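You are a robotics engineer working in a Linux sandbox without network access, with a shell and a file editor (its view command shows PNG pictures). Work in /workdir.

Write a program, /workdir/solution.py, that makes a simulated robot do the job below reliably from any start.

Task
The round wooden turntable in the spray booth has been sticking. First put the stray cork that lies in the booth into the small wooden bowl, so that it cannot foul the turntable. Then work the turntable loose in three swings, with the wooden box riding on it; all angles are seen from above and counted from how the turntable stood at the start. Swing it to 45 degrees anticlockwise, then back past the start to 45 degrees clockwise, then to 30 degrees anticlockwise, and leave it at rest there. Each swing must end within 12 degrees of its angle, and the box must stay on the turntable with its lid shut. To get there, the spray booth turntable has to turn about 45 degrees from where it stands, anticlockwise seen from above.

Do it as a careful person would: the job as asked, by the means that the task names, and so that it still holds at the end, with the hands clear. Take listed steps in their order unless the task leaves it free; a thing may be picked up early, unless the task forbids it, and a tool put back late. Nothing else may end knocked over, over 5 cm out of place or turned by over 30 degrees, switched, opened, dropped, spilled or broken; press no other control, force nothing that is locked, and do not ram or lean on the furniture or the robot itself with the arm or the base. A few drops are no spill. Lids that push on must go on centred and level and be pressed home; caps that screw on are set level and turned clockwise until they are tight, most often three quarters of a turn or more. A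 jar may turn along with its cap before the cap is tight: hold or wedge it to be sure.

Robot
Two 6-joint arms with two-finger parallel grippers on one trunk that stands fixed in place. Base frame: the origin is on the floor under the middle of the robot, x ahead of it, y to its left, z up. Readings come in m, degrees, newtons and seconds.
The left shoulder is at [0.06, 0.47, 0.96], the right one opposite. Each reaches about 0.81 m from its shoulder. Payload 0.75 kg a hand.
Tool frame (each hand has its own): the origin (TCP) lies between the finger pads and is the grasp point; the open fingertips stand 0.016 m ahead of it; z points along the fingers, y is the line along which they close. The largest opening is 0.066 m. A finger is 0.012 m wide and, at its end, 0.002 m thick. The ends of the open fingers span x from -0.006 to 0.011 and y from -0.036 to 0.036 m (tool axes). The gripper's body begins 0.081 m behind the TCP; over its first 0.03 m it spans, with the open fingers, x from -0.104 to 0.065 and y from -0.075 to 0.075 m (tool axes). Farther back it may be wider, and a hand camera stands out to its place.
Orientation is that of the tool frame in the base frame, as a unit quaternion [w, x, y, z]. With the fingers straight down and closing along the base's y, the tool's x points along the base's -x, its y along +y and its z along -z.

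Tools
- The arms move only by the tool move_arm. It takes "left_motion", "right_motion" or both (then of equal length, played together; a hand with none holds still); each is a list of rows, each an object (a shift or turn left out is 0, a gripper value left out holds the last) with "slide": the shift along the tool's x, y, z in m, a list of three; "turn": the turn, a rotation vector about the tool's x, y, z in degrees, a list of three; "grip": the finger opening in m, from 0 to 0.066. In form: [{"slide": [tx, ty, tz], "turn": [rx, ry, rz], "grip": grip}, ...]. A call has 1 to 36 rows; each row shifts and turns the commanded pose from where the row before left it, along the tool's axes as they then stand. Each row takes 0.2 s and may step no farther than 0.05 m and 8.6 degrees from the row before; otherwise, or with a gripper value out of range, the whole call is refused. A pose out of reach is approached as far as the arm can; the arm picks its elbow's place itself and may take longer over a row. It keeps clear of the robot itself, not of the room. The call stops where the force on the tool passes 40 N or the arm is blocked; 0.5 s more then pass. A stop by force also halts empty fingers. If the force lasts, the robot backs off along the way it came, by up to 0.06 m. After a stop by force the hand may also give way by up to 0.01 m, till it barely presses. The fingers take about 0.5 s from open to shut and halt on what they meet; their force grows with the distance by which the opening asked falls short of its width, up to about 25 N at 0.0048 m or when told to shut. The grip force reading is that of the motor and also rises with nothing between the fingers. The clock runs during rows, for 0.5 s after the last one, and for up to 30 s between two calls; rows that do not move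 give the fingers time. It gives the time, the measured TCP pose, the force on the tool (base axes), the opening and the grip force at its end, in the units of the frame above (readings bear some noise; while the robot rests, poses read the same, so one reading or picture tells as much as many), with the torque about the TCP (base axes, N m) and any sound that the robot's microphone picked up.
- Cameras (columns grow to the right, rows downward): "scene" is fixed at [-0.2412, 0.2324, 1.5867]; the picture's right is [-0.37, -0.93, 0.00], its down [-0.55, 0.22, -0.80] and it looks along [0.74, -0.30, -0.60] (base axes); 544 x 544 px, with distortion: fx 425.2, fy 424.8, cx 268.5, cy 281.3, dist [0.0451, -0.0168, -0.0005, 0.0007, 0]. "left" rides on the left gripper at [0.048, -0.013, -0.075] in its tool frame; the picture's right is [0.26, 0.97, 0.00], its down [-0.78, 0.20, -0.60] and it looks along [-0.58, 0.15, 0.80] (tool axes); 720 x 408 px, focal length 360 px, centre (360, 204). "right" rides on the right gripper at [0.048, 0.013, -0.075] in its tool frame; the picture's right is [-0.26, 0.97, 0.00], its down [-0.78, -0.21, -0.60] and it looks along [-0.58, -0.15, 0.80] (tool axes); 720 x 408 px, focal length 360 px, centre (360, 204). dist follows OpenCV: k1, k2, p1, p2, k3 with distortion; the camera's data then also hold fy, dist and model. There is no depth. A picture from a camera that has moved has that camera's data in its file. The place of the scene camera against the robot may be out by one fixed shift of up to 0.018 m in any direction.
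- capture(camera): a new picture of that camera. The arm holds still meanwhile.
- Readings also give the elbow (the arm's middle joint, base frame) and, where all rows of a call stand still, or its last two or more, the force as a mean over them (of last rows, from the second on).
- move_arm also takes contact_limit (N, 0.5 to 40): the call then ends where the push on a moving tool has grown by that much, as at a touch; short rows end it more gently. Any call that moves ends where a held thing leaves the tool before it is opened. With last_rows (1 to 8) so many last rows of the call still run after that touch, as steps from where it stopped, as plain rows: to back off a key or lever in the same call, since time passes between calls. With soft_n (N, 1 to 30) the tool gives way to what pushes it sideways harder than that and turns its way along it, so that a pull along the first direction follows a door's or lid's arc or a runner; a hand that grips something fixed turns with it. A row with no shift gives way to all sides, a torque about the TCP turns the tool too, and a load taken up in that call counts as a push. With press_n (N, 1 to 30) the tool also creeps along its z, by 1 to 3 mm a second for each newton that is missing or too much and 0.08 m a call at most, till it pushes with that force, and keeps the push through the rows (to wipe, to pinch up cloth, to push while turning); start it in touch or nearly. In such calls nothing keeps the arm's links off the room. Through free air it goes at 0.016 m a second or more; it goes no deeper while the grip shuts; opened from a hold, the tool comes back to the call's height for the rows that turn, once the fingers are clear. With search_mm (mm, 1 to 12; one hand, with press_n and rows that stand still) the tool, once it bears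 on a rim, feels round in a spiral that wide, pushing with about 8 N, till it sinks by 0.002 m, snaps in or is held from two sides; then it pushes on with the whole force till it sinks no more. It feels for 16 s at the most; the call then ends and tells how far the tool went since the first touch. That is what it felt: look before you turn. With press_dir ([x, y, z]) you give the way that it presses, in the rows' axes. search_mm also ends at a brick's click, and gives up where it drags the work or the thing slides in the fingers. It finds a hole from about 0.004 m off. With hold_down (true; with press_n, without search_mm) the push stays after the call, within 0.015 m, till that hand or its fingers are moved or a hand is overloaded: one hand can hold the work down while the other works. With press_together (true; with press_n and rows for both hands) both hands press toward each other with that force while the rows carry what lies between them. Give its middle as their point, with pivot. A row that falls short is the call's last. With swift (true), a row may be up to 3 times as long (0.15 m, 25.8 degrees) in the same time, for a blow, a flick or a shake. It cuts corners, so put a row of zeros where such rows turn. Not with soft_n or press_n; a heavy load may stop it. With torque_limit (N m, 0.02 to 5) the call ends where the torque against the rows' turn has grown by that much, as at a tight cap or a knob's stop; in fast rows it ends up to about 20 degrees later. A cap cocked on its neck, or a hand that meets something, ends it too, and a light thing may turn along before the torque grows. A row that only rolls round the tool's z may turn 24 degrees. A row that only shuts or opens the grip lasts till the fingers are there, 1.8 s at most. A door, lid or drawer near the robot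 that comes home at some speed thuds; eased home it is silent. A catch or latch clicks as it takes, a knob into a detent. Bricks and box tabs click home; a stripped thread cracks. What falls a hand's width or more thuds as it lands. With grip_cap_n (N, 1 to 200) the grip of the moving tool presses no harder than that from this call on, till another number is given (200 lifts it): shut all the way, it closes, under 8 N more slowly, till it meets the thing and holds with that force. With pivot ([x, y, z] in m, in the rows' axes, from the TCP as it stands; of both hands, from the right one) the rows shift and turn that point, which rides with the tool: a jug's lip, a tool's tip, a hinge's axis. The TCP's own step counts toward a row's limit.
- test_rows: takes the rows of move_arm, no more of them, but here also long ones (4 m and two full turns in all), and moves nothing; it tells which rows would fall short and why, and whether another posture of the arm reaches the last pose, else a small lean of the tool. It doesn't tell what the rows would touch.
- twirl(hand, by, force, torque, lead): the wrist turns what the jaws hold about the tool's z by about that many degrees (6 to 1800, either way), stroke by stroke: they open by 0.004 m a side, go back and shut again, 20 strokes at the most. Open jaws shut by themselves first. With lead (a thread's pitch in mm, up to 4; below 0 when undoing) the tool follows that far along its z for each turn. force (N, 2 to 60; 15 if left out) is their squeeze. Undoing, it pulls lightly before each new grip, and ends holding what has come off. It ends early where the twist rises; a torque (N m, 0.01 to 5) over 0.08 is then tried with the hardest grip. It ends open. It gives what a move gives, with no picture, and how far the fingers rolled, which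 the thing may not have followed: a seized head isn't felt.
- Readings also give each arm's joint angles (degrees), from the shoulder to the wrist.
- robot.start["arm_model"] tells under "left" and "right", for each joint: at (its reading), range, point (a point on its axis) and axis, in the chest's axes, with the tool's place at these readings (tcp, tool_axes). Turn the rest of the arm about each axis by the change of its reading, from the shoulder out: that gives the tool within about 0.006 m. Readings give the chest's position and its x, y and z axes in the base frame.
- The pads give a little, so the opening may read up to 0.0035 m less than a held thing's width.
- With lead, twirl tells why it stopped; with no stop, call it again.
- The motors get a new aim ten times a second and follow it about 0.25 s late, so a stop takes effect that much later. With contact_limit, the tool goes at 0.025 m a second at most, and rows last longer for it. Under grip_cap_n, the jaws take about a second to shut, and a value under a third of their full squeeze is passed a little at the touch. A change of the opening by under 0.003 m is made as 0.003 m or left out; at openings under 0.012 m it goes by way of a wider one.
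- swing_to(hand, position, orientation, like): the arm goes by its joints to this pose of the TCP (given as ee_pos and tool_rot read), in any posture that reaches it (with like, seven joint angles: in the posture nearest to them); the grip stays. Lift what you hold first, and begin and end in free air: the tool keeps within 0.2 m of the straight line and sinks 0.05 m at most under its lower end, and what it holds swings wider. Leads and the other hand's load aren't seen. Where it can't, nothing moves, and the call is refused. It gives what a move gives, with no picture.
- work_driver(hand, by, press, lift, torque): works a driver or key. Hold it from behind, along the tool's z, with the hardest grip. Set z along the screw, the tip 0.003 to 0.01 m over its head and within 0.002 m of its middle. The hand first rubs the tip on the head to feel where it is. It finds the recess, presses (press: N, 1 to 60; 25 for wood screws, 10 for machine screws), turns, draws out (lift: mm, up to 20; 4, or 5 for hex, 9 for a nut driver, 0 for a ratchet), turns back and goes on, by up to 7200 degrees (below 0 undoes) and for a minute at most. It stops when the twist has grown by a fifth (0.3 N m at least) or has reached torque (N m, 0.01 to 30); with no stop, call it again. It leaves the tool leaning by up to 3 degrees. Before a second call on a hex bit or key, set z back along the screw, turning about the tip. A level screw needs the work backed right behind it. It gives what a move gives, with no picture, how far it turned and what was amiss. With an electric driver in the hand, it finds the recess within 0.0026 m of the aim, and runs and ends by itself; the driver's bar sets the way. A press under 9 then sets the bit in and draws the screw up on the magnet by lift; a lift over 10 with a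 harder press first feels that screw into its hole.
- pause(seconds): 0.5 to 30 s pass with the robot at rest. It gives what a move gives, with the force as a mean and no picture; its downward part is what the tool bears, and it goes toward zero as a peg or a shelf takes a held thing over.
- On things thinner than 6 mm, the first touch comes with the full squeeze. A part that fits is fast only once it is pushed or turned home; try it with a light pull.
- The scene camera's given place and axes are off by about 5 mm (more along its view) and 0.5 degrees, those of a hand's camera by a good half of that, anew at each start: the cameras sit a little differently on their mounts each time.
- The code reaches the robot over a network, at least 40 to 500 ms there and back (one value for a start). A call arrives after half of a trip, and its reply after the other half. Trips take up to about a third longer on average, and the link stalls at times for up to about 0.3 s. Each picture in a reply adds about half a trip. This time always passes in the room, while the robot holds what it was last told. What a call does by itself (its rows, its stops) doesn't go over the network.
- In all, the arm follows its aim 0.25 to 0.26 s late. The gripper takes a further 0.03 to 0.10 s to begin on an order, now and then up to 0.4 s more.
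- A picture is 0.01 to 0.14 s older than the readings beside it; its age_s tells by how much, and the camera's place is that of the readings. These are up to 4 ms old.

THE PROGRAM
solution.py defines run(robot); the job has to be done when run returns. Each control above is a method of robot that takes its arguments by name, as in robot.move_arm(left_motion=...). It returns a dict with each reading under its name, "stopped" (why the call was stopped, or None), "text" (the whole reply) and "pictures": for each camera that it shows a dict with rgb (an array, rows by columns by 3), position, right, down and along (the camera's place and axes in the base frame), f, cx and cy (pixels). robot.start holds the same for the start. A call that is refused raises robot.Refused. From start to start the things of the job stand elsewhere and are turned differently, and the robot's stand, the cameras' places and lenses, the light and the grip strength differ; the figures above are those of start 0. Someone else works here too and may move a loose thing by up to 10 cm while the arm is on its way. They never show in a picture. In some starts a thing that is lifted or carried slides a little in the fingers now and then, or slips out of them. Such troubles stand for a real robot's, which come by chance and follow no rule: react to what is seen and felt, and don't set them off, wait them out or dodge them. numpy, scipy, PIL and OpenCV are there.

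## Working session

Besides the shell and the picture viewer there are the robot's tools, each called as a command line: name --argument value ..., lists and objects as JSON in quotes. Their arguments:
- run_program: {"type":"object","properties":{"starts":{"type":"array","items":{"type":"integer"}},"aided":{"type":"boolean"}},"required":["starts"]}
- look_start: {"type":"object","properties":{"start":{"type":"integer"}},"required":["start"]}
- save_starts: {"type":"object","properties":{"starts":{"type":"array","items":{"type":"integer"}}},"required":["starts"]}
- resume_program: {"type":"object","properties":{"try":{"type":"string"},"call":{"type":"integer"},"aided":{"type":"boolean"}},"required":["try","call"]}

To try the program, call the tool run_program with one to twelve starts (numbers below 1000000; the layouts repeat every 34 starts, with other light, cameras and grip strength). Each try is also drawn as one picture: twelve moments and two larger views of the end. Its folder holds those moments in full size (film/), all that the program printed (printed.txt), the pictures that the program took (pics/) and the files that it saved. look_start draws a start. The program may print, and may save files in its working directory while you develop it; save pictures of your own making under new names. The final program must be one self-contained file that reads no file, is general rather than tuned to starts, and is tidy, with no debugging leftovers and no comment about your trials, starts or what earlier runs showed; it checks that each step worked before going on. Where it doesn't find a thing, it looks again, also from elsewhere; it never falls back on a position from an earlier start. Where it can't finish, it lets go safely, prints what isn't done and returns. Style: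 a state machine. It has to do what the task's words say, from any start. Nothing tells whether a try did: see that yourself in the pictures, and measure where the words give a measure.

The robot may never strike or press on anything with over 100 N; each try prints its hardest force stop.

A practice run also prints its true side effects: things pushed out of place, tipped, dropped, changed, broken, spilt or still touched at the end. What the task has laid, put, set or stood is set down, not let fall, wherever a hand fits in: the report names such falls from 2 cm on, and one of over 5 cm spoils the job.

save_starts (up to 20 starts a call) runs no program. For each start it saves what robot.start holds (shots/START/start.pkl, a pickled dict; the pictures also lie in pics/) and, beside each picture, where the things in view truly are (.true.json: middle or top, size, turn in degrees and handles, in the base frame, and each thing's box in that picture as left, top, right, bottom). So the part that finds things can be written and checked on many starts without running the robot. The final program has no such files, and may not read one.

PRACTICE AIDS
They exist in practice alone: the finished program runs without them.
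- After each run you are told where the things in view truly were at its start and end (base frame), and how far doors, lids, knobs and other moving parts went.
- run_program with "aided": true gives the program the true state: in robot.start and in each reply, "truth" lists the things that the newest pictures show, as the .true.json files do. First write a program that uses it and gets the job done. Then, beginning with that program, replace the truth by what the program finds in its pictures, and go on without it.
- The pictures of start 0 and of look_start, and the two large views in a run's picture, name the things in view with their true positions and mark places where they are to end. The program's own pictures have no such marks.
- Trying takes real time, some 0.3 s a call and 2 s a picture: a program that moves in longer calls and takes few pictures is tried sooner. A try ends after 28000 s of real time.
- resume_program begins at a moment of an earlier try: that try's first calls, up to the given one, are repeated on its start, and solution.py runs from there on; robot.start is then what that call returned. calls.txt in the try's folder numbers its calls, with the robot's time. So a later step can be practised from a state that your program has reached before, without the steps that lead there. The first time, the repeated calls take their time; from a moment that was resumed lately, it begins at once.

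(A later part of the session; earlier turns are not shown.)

```bash
cd /workdir/dev && cat p1_vision.py
```

```text
"""Put the cork into the bowl, then work the spray booth turntable loose in three swings.

The left hand does the job. It finds things by fitting their known outlines to its pictures, so
that close work is measured from the hand itself. It turns the disc with its shut fingertips
pressed on the top near the rim, and reads the angle off the box that rides on it.
"""
from collections import Counter, namedtuple
from functools import cached_property

import cv2
import numpy as np
from scipy.ndimage import gaussian_filter1d, map_coordinates
from scipy.spatial.transform import Rotation

SWINGS = (45.0, -45.0, 30.0)
SWING_LIMIT = 12.0

# Sizes of the booth and its things (m). Heights are in the base frame.
FLOOR = 0.872
BOOTH_FRONT, BOOTH_BACK, BOOTH_SIDE = 0.30, 0.30, 0.385  # from the turntable's axis
DISC_RADIUS, DISC_UNDER, DISC_TOP = 0.16, 0.900, 0.918
BOX_SIZE, BOX_RADIUS = np.array([0.102, 0.132, 0.083]), 0.085
BOWL_RADIUS, BOWL_HEIGHT, BOWL_BASE = 0.0575, 0.037, 0.007
CORK_HEIGHT = 0.030
UP = np.array([0.0, 0.0, 1.0])


# ---------------------------------------------------------------- geometry

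def turn(axis, degrees):
    return Rotation.from_euler(axis, degrees, degrees=True).as_matrix()


def level(degrees):
    """The level unit vector that points this way."""
    return np.array([np.cos(np.radians(degrees)), np.sin(np.radians(degrees)), 0.0])


def bearing(vector):
    return np.degrees(np.arctan2(vector[1], vector[0]))


def apart(a, b):
    """Distance as seen from above."""
    return np.linalg.norm((np.asarray(a) - b)[..., :2], axis=-1)


def at_height(point, z):
    return np.array([point[0], point[1], z])


def wrap(degrees, period):
    return (degrees + period / 2) % period - period / 2


def lathe(profile, sides):
    """Points on a round body, given as (radius, height) pairs."""
    ring = np.array([level(a) for a in np.arange(sides) * 360 / sides])
    return np.vstack([radius * ring + height * UP for radius, height in profile])


def grid(*ranges):
    return np.stack(np.meshgrid(*ranges, indexing="ij"), -1).reshape(-1, len(ranges))


def span(half, step):
    count = int(round(half / step))
    return np.arange(-count, count + 1) * step


# A shape's points are given from its reference place, which rests at the given height.
# Its load is the room taken by what rides on it and may hide its outline. Where its flank lies
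# in shade, only colour tells its outline. The top of an uneven thing may have any of its slopes.
Shape = namedtuple("Shape", "points height radius load shaded slopes", defaults=[None, False, (0.0,)])
DISC = Shape(lathe([(DISC_RADIUS, 0), (DISC_RADIUS, DISC_UNDER - DISC_TOP)], 48),
             DISC_TOP, DISC_RADIUS, lathe([(BOX_RADIUS, 0), (BOX_RADIUS, BOX_SIZE[2])], 12), shaded=True)
DISC_FACE = DISC._replace(points=lathe([(DISC_RADIUS, 0)], 48), shaded=False)
BOWL = Shape(lathe([(BOWL_RADIUS, 0), (0.0545, -0.012), (0.047, -0.026), (0.033, -BOWL_HEIGHT)], 24),
             FLOOR + BOWL_HEIGHT, BOWL_RADIUS, slopes=span(0.18, 0.06))
CORK = Shape(lathe([(0.0158, -CORK_HEIGHT / 2), (0.0127, CORK_HEIGHT / 2)], 16),
             FLOOR + CORK_HEIGHT / 2, 0.018)
BOX_CORNERS = np.array([(-1, -1, 0), (-1, 1, 0), (1, 1, 0), (1, -1, 0)]) * BOX_SIZE / 2

# A shut finger as the camera sees it, in the tool frame: the corners of its tip, then of its base.
FINGER = np.array([(-0.0037, 0, 0.016), (0.0065, 0.0016, 0.016), (0.0065, 0, 0.016),
                   (-0.0161, 0, -0.06), (0.0232, 0.0292, -0.06), (0.0232, 0, -0.06)])
OPEN = 0.066


def finger_corners(gap):
    return [(FINGER + (0, gap / 2, 0)) * (1, side, 1) for side in (-1, 1)]


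# ---------------------------------------------------------------- seeing

class View:
    """A picture with its camera, a map of how wooden each pixel looks, and what is hidden."""

    def __init__(self, picture):
        self.origin = np.array(picture["position"], float)
        self.axes = np.array([picture[name] for name in ("right", "down", "along")], float)
        self.focal = np.array([picture["f"], picture.get("fy", picture["f"])])
        self.centre = np.array([picture["cx"], picture["cy"]])
        self.radial = np.array(picture.get("dist", (0.0, 0.0)), float)[:2]
        self.rgb = np.asarray(picture["rgb"], np.float32)
        red, green, blue = np.moveaxis(cv2.GaussianBlur(self.rgb, (0, 0), 1.0), 2, 0)
        # The booth is grey, so the cooler pixels tell the camera's colour cast.
        cast = np.percentile(((red + 3) / (blue + 3))[red >= np.percentile(red, 40)], 15)
        self.wood = (red - min(cast, 1.25) * blue) / (red + 90)
        self.light = np.log(red + 40)
        self.bright_wood = red - min(cast, 1.25) * blue + 0.15 * red
        self.hue = cv2.GaussianBlur((red - green) / (np.maximum(red - blue, 0) + 5), (0, 0), 1.5)
        self.hidden = np.zeros(red.shape, np.uint8)

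    def hide(self, points, margin):
        """Blank out a convex body and this many pixels round it."""
        points = points[self.depth(points) > 0.012]
        if len(points) > 2:
            hull = [cv2.convexHull(np.clip(self.project(points), -5000, 5000).astype(np.int32))]
            cv2.fillPoly(self.hidden, hull, 1)
            cv2.polylines(self.hidden, hull, True, 1, 2 * margin)

    def slopes(self, blur):
        """The gradients of brightness and of woodenness."""
        layers = [cv2.GaussianBlur(layer, (0, 0), blur) * blur / 8 for layer in (0.25 * self.light, self.wood)]
        return [(cv2.Sobel(layer, -1, 1, 0), cv2.Sobel(layer, -1, 0, 1)) for layer in layers]

    @cached_property
    def colour_slopes(self):
        """The finest gradients of brightness and of two colour ratios."""
        red, green, blue = np.moveaxis(np.log(cv2.GaussianBlur(self.rgb, (0, 0), 0.8) + 25), 2, 0)
        return [(cv2.Sobel(layer, -1, 1, 0) / 8, cv2.Sobel(layer, -1, 0, 1) / 8)
                for layer in (red, 4 * (red - green), 2 * (red - blue))]

    def depth(self, points):
        return (points - self.origin) @ self.axes[2]

    def project(self, points):
        local = (points - self.origin) @ self.axes.T
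        flat = local[..., :2] / np.maximum(local[..., 2:], 0.01)
        square = np.minimum((flat ** 2).sum(-1, keepdims=True), 1.5)
        return flat * (1 + square * (self.radial[0] + square * self.radial[1])) * self.focal + self.centre

    def sample(self, image, pixels):
        return map_coordinates(image, [pixels[..., 1], pixels[..., 0]], order=1, mode="nearest")

    def shows(self, pixels):
        rows, columns = self.hidden.shape
        x, y = np.moveaxis(np.round(pixels).astype(int), -1, 0)
        inside = (x > 1) & (x < columns - 2) & (y > 1) & (y < rows - 2)
        return inside & (self.hidden[np.clip(y, 0, rows - 1), np.clip(x, 0, columns - 1)] == 0)

    def scale(self, places):
        """Pixels to a metre at these places."""
        return self.focal[0] / np.maximum(self.depth(places), 0.03)

    def outline(self, shape, places, count):
        """For a convex shape at each place: pixels round its silhouette, their outward normals,
        and which of them its load leaves free."""
        normals = lathe([(1, 0)], 2 * count)[:, :2]
        rays = normals[::2]
        corners = self.project(places[:, None] + shape.points)
        middle = corners.mean(1, keepdims=True)
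        support = ((corners - middle) @ normals.T).max(1)
        lengths = support[:, None] / np.maximum(rays @ normals.T, 1e-6)
        pixels = middle + lengths.min(2)[..., None] * rays
        free = np.ones(pixels.shape[:2], bool)
        if shape.load is not None:
            load = (self.project(places[:, None] + shape.load) @ rays.T).max(1, keepdims=True)
            free = (pixels @ rays.T > load).any(2)
        return pixels, normals[lengths.argmin(2)], free

    def on_level(self, place, height):
        """Where the line of sight to a place meets a known height."""
        ray = place - self.origin
        return self.origin + ray * (height - self.origin[2]) / ray[2]

    def grounded(self, place, height):
        """The place at a known height, by range and bearing, which a nodding camera leaves true."""
        ray = place - self.origin
        reach = np.sqrt(max(ray @ ray - (height - self.origin[2]) ** 2, 1e-6))
        return at_height(self.origin + reach * level(bearing(ray)), height)

    def straighten(self, place, height):
        """Nod the camera till this place lies at its known height; gives the place then."""
        true = self.grounded(place, height)
        nod = Rotation.align_vectors([true - self.origin], [place - self.origin])[0]
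        self.axes = self.axes @ nod.as_matrix().T
        return true


def outline_contrast(view, shape, places, width, count):
    """Round the outline at each place: how clearly there is wood within and none without, where it
    is visible, and its normals. The two sides are compared this far (m) from the outline."""
    pixels, normals, free = view.outline(shape, places, count)
    offset = normals * np.maximum(width * view.scale(places), 2.0)[:, None, None]
    visible = free & view.shows(pixels - offset) & view.shows(pixels + offset)
    within, without = view.sample(view.wood, pixels - offset), view.sample(view.wood, pixels + offset)
    contrast = np.clip((within - without) / (0.025 + 0.3 * np.maximum(within, 0)), 0, 1)
    return contrast * np.clip((within - 0.04) / 0.04, 0, 1) * visible, visible, normals


def outline_match(view, shape, places, width, count=24):
    """For each place, how much of the visible outline matches, and how much of it is visible."""
    contrast, visible, _ = outline_contrast(view, shape, places, width, count)
    return contrast.sum(1) / np.maximum(visible.sum(1), 1), visible.mean(1)


def fit_outline(view, shape, place, width, height_doubt):
    """Shift a body till its outline lies on the picture's edges, looked for within width (m)."""
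    start = place = np.array(place, float)
    probes = np.vstack([np.zeros(3), 0.001 * np.eye(3)])
    layer = view.wood if shape.shaded else view.bright_wood
    for narrowing in (1.0, 1.0, 0.6, 0.6, 0.35, 0.35):
        pixels, normals, free = view.outline(shape, place + probes, 64)
        slopes = np.einsum("kij,ij->ik", pixels[1:] - pixels[0], normals[0]) / 0.001
        half = int(np.clip(narrowing * width * view.scale(place), 3, 40))
        steps = np.arange(-half, half + 1.0)
        lines = pixels[0][:, None] + steps[:, None] * normals[0][:, None]
        fall = -gaussian_filter1d(view.sample(layer, lines), 1.0, order=1, mode="nearest")
        fall = np.maximum(fall, 0) * view.shows(lines)
        strength = fall.max(1) * (free[0] & view.shows(pixels[0]))
        peak = (fall * (1 - 0.5 * (steps / half) ** 2)).argmax(1)
        close = fall * (np.abs(steps - steps[peak][:, None]) <= 1)
        misses = (close @ steps) / (close.sum(1) + 1e-9)
        trust = np.minimum(strength / (np.percentile(strength, 85) + 1e-9), 1) ** 2
        prior = np.diag(1 / np.array([0.05, 0.05, height_doubt]))
        shift = np.zeros(3)
        for _ in range(4):
            weight = np.sqrt(trust / (1 + ((misses - slopes @ shift) / (0.3 * half)) ** 2)) / 4
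            shift = np.linalg.lstsq(np.vstack([slopes * weight[:, None], prior]),
                                    np.r_[misses * weight, prior @ (start - place)], rcond=None)[0]
        place = place + shift
    return place


def polish(view, shape, place, width, steps=5, deep=0.8):
    """Shift a near body till its outline lies on the sharpest edges of brightness or colour. The
    outline may move by width (m), and grow or shrink by the part of that given as deep.
    Gives the place and how sharp the edges are (0 to 1)."""
    for half in (width, width / 4):
        ray = place - view.origin
        across = np.cross(view.axes[1], ray) / np.linalg.norm(np.cross(view.axes[1], ray))
        ways = np.array([across, np.cross(ray, across) / np.linalg.norm(ray), deep * ray / shape.radius])
        places = place + grid(*[span(half, half / steps)] * 3) @ ways
        pixels, normals, _ = view.outline(shape, places, 48)
        rises = [view.sample(dx, pixels) * normals[..., 0] + view.sample(dy, pixels) * normals[..., 1]
                 for dx, dy in view.colour_slopes]
        sharpness = np.where(view.shows(pixels), np.tanh(np.linalg.norm(rises, axis=0) / 0.08), 0.6).mean(1)
        place = places[sharpness.argmax()]
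    return place, sharpness.max()


def track(view, shape, near):
    """Find a near body again by its sharp edges, which shade and reflections leave; or None."""
    fits = [polish(view, shape, near + shift, 0.006) for shift in grid(span(0.011, 0.011), span(0.011, 0.011), [0.0])]
    place, sharpness = max(fits, key=lambda fit: fit[1])
    (match,), (visible,) = outline_match(view, shape, place[None], 0.002, 48)
    return place if sharpness > 0.72 and match > 0.45 and visible > 0.5 else None


def sloping_forms(shape, heading):
    """The shape with its top at each of its slopes across this heading, and its foot level."""
    heights = shape.points[:, 2]
    rises = (shape.points @ level(heading + 90)) * (heights - heights.min()) / np.ptp(heights)
    return [shape._replace(points=shape.points + np.outer(slope * rises, UP), slopes=(0.0,))
            for slope in shape.slopes]


Sighting = namedtuple("Sighting", "place shape match visible")


def find(view, shape, near, within, allowed=None, least_visible=0.4):
    """Look for a thing within this distance of a place. Gives where it seems to be, or None."""
    step = np.clip(shape.radius / 9, 0.004, 0.012)
    # A camera that points a few degrees off makes far things seem too high or too low.
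    doubt = 0.004 + 0.06 * apart(near, view.origin)
    rises = span(doubt, 0.012) if shape.radius > 0.03 else [0.0]
    places = grid(span(within, step), span(within, step), rises) + at_height(near, shape.height)
    keep = (apart(places, near) <= within) & (view.depth(places) > 0.05)
    if allowed is not None:
        keep &= allowed(places)
    places = places[keep]
    rough = view.project(places[:, None] + 0.6 * shape.points[::7])
    wooden = (view.sample(view.wood, rough) > 0.07) & view.shows(rough)
    places = places[wooden.mean(1) > least_visible / 2]
    if not len(places):
        return None
    parts = [outline_match(view, shape, part, step)
             for part in np.array_split(places, len(places) // 2000 + 1)]
    match, visible = np.concatenate(parts, axis=1)
    merit = (match - 0.4) * visible * (visible > 0.8 * least_visible)
    sightings = []
    for _ in range(4):
        if merit.max() < 0.06:
            break
        seed = places[merit.argmax()]
        merit[apart(places, seed) < 0.5 * shape.radius] = 0
        for form in sloping_forms(shape, bearing(seed - view.origin)):
            place = fit_outline(view, form, seed, 1.5 * step, doubt)
            (fits,), (shown,) = outline_match(view, form, place[None], 0.5 * step, 48)
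            if fits > 0.6 and shown >= least_visible and abs(place[2] - shape.height) < 0.012 + 2 * doubt:
                sightings.append(Sighting(place, form, fits, shown))
    return max(sightings, key=lambda seen: (seen.match - 0.4) * seen.visible, default=None)


def shows_both_flanks(view, seen):
    """Whether the matching outline goes over half way round, so that its size tells its distance."""
    (contrast,), _, (normals,) = outline_contrast(view, seen.shape, seen.place[None], 0.003, 48)
    ways = np.sort([bearing(normal) for normal in normals[contrast >= min(contrast.max(), 0.5)]])
    return np.diff(ways, append=ways[0] + 360).max() < 175


def cork_shape(heading):
    """The cork upright, or on its side with its axis along this heading."""
    if heading is None:
        return CORK
    return CORK._replace(points=CORK.points @ (turn("z", heading) @ turn("y", 96)).T)


def cork_attitude(view, place):
    """The place and heading (None if upright) at which the cork's outline fits best."""
    fits = {}
    for heading in (None, *range(0, 360, 20)):
        shape = cork_shape(heading)
        fits[heading] = polish(view, shape, fit_outline(view, shape, place, 0.005, 0.01), 0.002, steps=2)
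    heading = max(fits, key=lambda way: fits[way][1] + 0.03 * (way is None))
    return polish(view, cork_shape(heading), fits[heading][0], 0.0025)[0], heading


def cork_match_in_bowl(view, bowl):
    """How clearly something of the cork's shape and redder hue shows within the bowl (0 to 1)."""
    shifts = grid(span(0.028, 0.002), span(0.028, 0.002), [0.0])
    middle = bowl + (BOWL_BASE + CORK_HEIGHT / 2 - BOWL_HEIGHT) * UP
    pixels, normals, _ = view.outline(CORK, middle + shifts[apart(shifts, 0) < 0.028], 32)
    offset = normals * 0.004 * view.scale(middle)
    within, without = view.sample(view.hue, pixels - offset), view.sample(view.hue, pixels + offset)
    return np.percentile(np.clip((within - without) / 0.06, 0, 1), 30, axis=1).max()


def edge_match(view, slopes, edges, shifts, contrast):
    """How well straight edges, given by their ends, lie on the picture's, for each shift."""
    points = edges[:, :1] + np.linspace(0.1, 0.9, 7)[:, None] * (edges[:, 1:] - edges[:, :1])
    pixels = view.project(points + shifts[:, None, None])
    tangent = pixels[:, :, -1:] - pixels[:, :, :1]
    tangent /= np.linalg.norm(tangent, axis=-1, keepdims=True)
    across = [view.sample(dx, pixels) * tangent[..., 1] - view.sample(dy, pixels) * tangent[..., 0]
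              for dx, dy in slopes]
    return (np.tanh(np.linalg.norm(across, axis=0) / contrast) * view.shows(pixels)).mean((1, 2))


class Mount:
    """How far the camera sits off its given place on the hand, learnt from the open fingertips."""

    SHIFTS = grid(span(0.011, 0.001), span(0.008, 0.001), span(0.011, 0.001))

    def __init__(self):
        self.scores = -30 * (self.SHIFTS ** 2).sum(1)
        self.pictures = 0

    def learn(self, view, pose):
        edges = np.array([edge for corners in finger_corners(OPEN) for edge in (
            corners[[0, 2]], *((corners[k], 0.6 * corners[k] + 0.4 * corners[k + 3]) for k in (0, 1)))])
        edges = edges @ pose.rotation.T + pose.position
        self.scores += edge_match(view, view.slopes(1.2), edges, -self.SHIFTS @ pose.rotation.T, 0.02)
        self.pictures += 1

    @property
    def shift(self):
        return self.SHIFTS[self.scores.argmax()]


def box_edges(view, place, yaw):
    """The ends of the box's edges that show from this camera, the lid's four first."""
    corners, rise = BOX_CORNERS @ turn("z", yaw).T + place, BOX_SIZE[2] * UP
    sides = np.stack([corners, np.roll(corners, -1, 0)], axis=1)
    facing = ((view.origin - sides.mean(1)) * (sides.mean(1) - place)).sum(1) > 0
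    uprights = np.stack([corners, corners + rise], axis=1)[facing != np.roll(facing, 1)]
    return np.vstack([sides + rise, sides[facing], uprights])


BoxSighting = namedtuple("BoxSighting", "place yaw match")


def find_box(view, disc, within):
    """The box on the disc: its place and its yaw, which repeats every half turn; or None."""
    def refit(box, yaws, across, rises, blur, lid_only=False):
        slopes, shifts = view.slopes(blur), grid(across, across, rises)
        count, contrast = (4, 0.02) if lid_only else (None, 0.012)
        scores = np.array([edge_match(view, slopes, box_edges(view, box.place, box.yaw + yaw)[:count],
                                      shifts, contrast) for yaw in yaws])
        i, j = np.unravel_index(scores.argmax(), scores.shape)
        return BoxSighting(box.place + shifts[j], box.yaw + yaws[i], scores.max())

    box = refit(BoxSighting(disc, 0.0, 0.0), span(90, 5), span(within, 0.007), [0.0], 2.5)
    box = refit(box, span(7, 1), span(0.008, 0.002), [0.0], 1.2)
    if box.match < 0.4:
        return None
    # The lid's edges are the sharpest, so they have the last word on the yaw.
    lid = refit(box, span(5, 1), span(0.006, 0.002), span(0.009, 0.003), 1.6, lid_only=True)
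    lid = refit(lid, span(2, 0.25), span(0.002, 0.0005), span(0.003, 0.003), 1.0, lid_only=True)
    return box._replace(yaw=lid.yaw)
```

```bash
cd /workdir/dev && cat p2_arm.py
```

```text
# ---------------------------------------------------------------- moving

Pose = namedtuple("Pose", "position rotation")
FINGERS_DOWN = np.diag([-1.0, 1.0, -1.0])
# A nearly stretched arm reads its friction as a great force, so this much reach (m) is kept spare.
AMPLE_SPARE, EASY_SPARE, LEAST_SPARE = 0.07, 0.03, 0.018

# Friction leaves each joint this far (degrees) behind its aim, when it falls and when it rises.
LAG_FALLING = np.radians([-0.2, -1.6, -0.5, -0.15, -0.6, -0.2])
LAG_RISING = np.radians([0.2, 0.4, 0.6, 0.15, 0.1, 0.2])


class Stopped(Exception):
    """The robot ended a move early."""


def lean_of(pose):
    """How far the fingers lean from straight down (degrees)."""
    return np.degrees(np.arccos(np.clip(-pose.rotation[2, 2], -1, 1)))


def subdivide(poses, step, degrees=7.5):
    path = [poses[0]]
    for a, b in zip(poses, poses[1:]):
        shift, spin = b.position - a.position, Rotation.from_matrix(a.rotation.T @ b.rotation).as_rotvec()
        count = int(max(np.linalg.norm(shift) / step, np.degrees(np.linalg.norm(spin)) / degrees)) + 1
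        for part in np.arange(1, count + 1) / count:
            path.append(Pose(a.position + part * shift,
                             a.rotation @ Rotation.from_rotvec(part * spin).as_matrix()))
    return path


def rows_along(path):
    return [{"slide": (a.rotation.T @ (b.position - a.position)).tolist(),
             "turn": Rotation.from_matrix(a.rotation.T @ b.rotation).as_rotvec(degrees=True).tolist()}
            for a, b in zip(path, path[1:])]


class Arm:
    """One arm: what it can reach, and moves that allow for the friction of its joints."""

    def __init__(self, robot, side):
        self.robot, self.side, self.reading = robot, side, robot.start
        model = robot.start["arm_model"][side]
        chest, frame = np.array(robot.start["chest position"]), np.array(robot.start["chest axes"])
        self.joints = [i for i, (low, high) in enumerate(model["range"]) if high > low]
        self.rest = np.radians(model["at"])[self.joints]
        self.pivots = np.array(model["point"])[self.joints] @ frame + chest
        self.axes = np.array(model["axis"])[self.joints] @ frame
        self.tool = Pose(np.array(model["tcp"]) @ frame + chest,
                         Rotation.from_matrix((np.array(model["tool_axes"]) @ frame).T).as_matrix())
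        self.shoulder, elbow, wrist = self.pivots[[1, 2, 4]]
        self.upper, self.fore = np.linalg.norm(elbow - self.shoulder), np.linalg.norm(wrist - elbow)
        self.hand = np.linalg.norm(self.tool.position - wrist)
        self.lag = np.zeros(6)

    @property
    def pose(self):
        w, x, y, z = self.reading[self.side + "_tool_rot"]
        return Pose(np.array(self.reading[self.side + "_ee_pos"], float),
                    Rotation.from_quat([x, y, z, w]).as_matrix())

    @property
    def gap(self):
        return self.reading[self.side + "_finger_gap"]

    def heading(self, point):
        return bearing(point - self.shoulder)

    def posture(self, pose):
        """How far the arm is from being stretched out (m), and the wrist's bend (degrees)."""
        wrist = pose.position - self.hand * pose.rotation[:, 2] - self.shoulder
        length = np.linalg.norm(wrist)
        inner = np.arccos(min((self.fore ** 2 + length ** 2 - self.upper ** 2) / (2 * self.fore * length), 1))
        slope = np.arcsin(wrist[2] / length) - inner
        forearm = np.cos(slope) * level(bearing(wrist)) + np.sin(slope) * UP
        bend = np.degrees(np.arccos(np.clip(forearm @ pose.rotation[:, 2], -1, 1)))
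        return self.upper + self.fore - length, bend

    def leaning(self, point, lean, veer=0.0, roll=0.0):
        """The rotation with the fingers leaning away from the shoulder, or veering from that way."""
        return (turn("z", self.heading(point) + veer) @ turn("y", -lean) @ FINGERS_DOWN
                @ turn("z", -roll))

    def pose_at(self, point, lean, veer=0.0, roll=0.0):
        """A pose at this point that leans as told, or as much more as it takes to get there."""
        for lean in np.arange(lean, max(lean + 1, 72)):
            pose = Pose(np.array(point, float), self.leaning(point, lean, veer, roll))
            if self.posture(pose)[0] > (EASY_SPARE if lean < 50 else LEAST_SPARE):
                break
        return pose

    def eased(self, pose, spare):
        """This pose, leaning further from the shoulder till so much reach is spare."""
        nod = Rotation.from_rotvec(level(self.heading(pose.position) - 90), degrees=True).as_matrix()
        for _ in range(30):
            if self.posture(pose)[0] > spare:
                break
            pose = Pose(pose.position, nod @ pose.rotation)
        return pose

    def shifted(self, point):
        """The present pose moved to this point, leaning further if that would stretch the arm."""
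        spare = np.clip(self.posture(self.pose)[0] + 0.002, LEAST_SPARE, AMPLE_SPARE)
        return self.eased(Pose(np.array(point, float), self.pose.rotation), spare)

    def forward(self, angles):
        """The tool's pose at these joint angles, and the Jacobian there."""
        rotation, shift, pivots, axes = np.eye(3), np.zeros(3), [], []
        for axis, pivot, angle in zip(self.axes, self.pivots, angles - self.rest):
            pivots.append(rotation @ pivot + shift)
            axes.append(rotation @ axis)
            rotation = rotation @ Rotation.from_rotvec(angle * axis).as_matrix()
            shift = pivots[-1] - rotation @ pivot
        position = rotation @ self.tool.position + shift
        jacobian = np.hstack([np.cross(axes, position - np.array(pivots)), axes]).T
        return Pose(position, rotation @ self.tool.rotation), jacobian

    def solve(self, pose, angles):
        for _ in range(8):
            now, jacobian = self.forward(angles)
            miss = np.r_[pose.position - now.position,
                         Rotation.from_matrix(pose.rotation @ now.rotation.T).as_rotvec()]
            angles = angles + np.linalg.solve(jacobian.T @ jacobian + 2e-4 * np.eye(6), jacobian.T @ miss)
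        return angles, jacobian

    def aim(self, pose, jacobian):
        lead = jacobian @ self.lag
        return Pose(pose.position + lead[:3], Rotation.from_rotvec(lead[3:]).as_matrix() @ pose.rotation)

    def play(self, rows, **options):
        for first in range(0, len(rows), 36):
            self.reading = self.robot.move_arm(**{self.side + "_motion": rows[first:first + 36]}, **options)
            if self.reading["stopped"]:
                self.lag = (LAG_FALLING + LAG_RISING) / 2
                raise Stopped(self.reading["stopped"])

    def move(self, *goals, step=0.04, share=1.0):
        """Go through these poses in straight lines, each joint aiming ahead by its lag.
        A joint that turns back is given this share of the change in its lag."""
        path = subdivide([self.pose, *goals], step)
        if min(self.posture(pose)[0] for pose in path) < 0.06:
            path = subdivide([self.pose, *goals], min(step, 0.02))
        angles = np.radians(self.reading[self.side + "_joint angles"])[self.joints]
        angles, jacobian = self.solve(path[0], angles)
        aims = [self.aim(path[0], jacobian)]
        least, most = (self.lag + share * (end - self.lag) for end in (LAG_FALLING, LAG_RISING))
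        for before, pose in zip(path, path[1:]):
            ahead, next_jacobian = self.solve(pose, angles)
            self.lag = np.clip(self.lag + 8 * (ahead - angles), least, most)
            if len(aims) == 1:
                aims.append(self.aim(before, jacobian))
            angles, jacobian = ahead, next_jacobian
            aims.append(self.aim(pose, jacobian))
        self.play(rows_along(subdivide(aims, 0.049, 8.4)))

    def settle(self, goal, within, step=0.02):
        """Go to a pose and correct till the readings are this near (m). Tells whether they are."""
        miss = np.linalg.norm(self.pose.position - goal.position)
        for _ in range(4):
            if miss < within:
                break
            self.move(goal, step=step, share=1.0 if miss > 0.02 else 0.6)
            before, miss = miss, np.linalg.norm(self.pose.position - goal.position)
            if miss > max(0.012, before / 2):
                break  # something is in the way
        return miss < 2 * within

    def grip(self, gap, force=200):
        self.play([{"grip": float(np.clip(gap, 0, OPEN))}], grip_cap_n=force)

    def press_along(self, force, poses=(), still_rows=0):
        """Press straight down while standing still or going through these poses."""
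        rows = [{}] * still_rows + rows_along(subdivide([self.pose, *poses], 0.04))
        self.lag = LAG_RISING.copy()
        self.play(rows, press_n=force, press_dir=(self.pose.rotation.T @ -UP).tolist())


# ---------------------------------------------------------------- keeping clear

def finger_points(gap):
    """Points on the fingers' edges in the tool frame; the fingers flare towards their base."""
    z = np.arange(0.016, -0.082, -0.004)
    front = np.interp(-z, [-0.016, 0.038, 0.050, 0.081], [0.011, 0.022, 0.031, 0.035])
    outer = gap / 2 + np.interp(-z, [-0.016, 0.050], [0.003, 0.030])
    return np.vstack([np.c_[x, side * y, z] for x in (front, 0.005 - front)
                      for y in (outer, np.full(len(z), gap / 2)) for side in (-1, 1)])


BODY_POINTS = np.vstack([
    grid(span(0.035, 0.035), span(0.075, 0.025), [-0.081, -0.111]),  # the rail
    grid([-0.104, -0.07], span(0.03, 0.03), [-0.081, -0.111]),  # the bracket
    grid([0.035, 0.065], [-0.028, 0.002], [-0.066, -0.09]),  # the camera
    lathe([(0.05, z) for z in (-0.14, -0.18, -0.22)], 8)])  # the wrist


def hand_points(pose, gap):
    return np.vstack([BODY_POINTS, finger_points(gap)]) @ pose.rotation.T + pose.position


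def floor_clearance(pose, gap):
    """The hand's height over the floor; its body's place is less sure than its fingertips'."""
    heights = hand_points(pose, gap)[:, 2] - FLOOR
    return min(heights[:len(BODY_POINTS)].min() - 0.006, heights.min())


def solid_distance(beside, above):
    """Distance from a body for points this far beside and above it; below 0 within it."""
    out = np.stack([beside, above])
    return np.linalg.norm(np.maximum(out, 0), axis=0) + np.minimum(out.max(0), 0)


def post_distance(points, centre, radius, top):
    return solid_distance(apart(points, centre) - radius, points[:, 2] - top)


def box_distance(points, box):
    return post_distance(points, box, BOX_RADIUS, DISC_TOP + BOX_SIZE[2]) - 0.005


def bowl_distance(points, bowl, hollow):
    """Distance from the bowl, taken as solid or as hollow."""
    above = points[:, 2] - bowl[2]
    beside = apart(points, bowl) - np.interp(above, [-0.030, -0.022, -0.012, 0], [0.035, 0.045, 0.051, 0.055])
    return solid_distance(np.abs(beside) if hollow else beside, above) - 0.003


class Booth:
    """What is known of the booth. The spray can stands somewhere in its back right quarter."""

    def __init__(self):
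        self.disc = self.box = self.bowl = None

    def inside(self, places, margin):
        x, y = np.moveaxis((places - self.disc)[..., :2], -1, 0)
        return (x > margin - BOOTH_FRONT) & (x < BOOTH_BACK) & (np.abs(y) < BOOTH_SIDE - margin)

    def clearance(self, pose, gap, within_bowl=False):
        """The least distance of the hand from the walls and from what stands on the floor."""
        points = hand_points(pose, gap)
        x, y, z = (points - at_height(self.disc, FLOOR)).T
        distances = [np.maximum(BOOTH_SIDE - np.abs(y), -BOOTH_FRONT - x).min() - 0.005,
                     np.max([0.11 - x, y + 0.12, z - 0.2], axis=0).min() + 0.01,
                     post_distance(points, self.disc, DISC_RADIUS, DISC_TOP).min()]
        if self.box is not None:
            distances.append(box_distance(points, self.box.place).min())
        if self.bowl is not None:
            distances.append(bowl_distance(points, self.bowl, hollow=within_bowl).min())
        return min(distances)

    def way_round(self, start, end):
        """Points from start to end that keep off the turntable."""
        points = np.linspace(start, end, int(apart(start, end) / 0.04) + 2)[1:]
        for point in points[:-1]:
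            short = DISC_RADIUS + 0.04 - apart(point, self.disc)
            point += max(short, 0) * level(bearing(point - self.disc))
        return points
```

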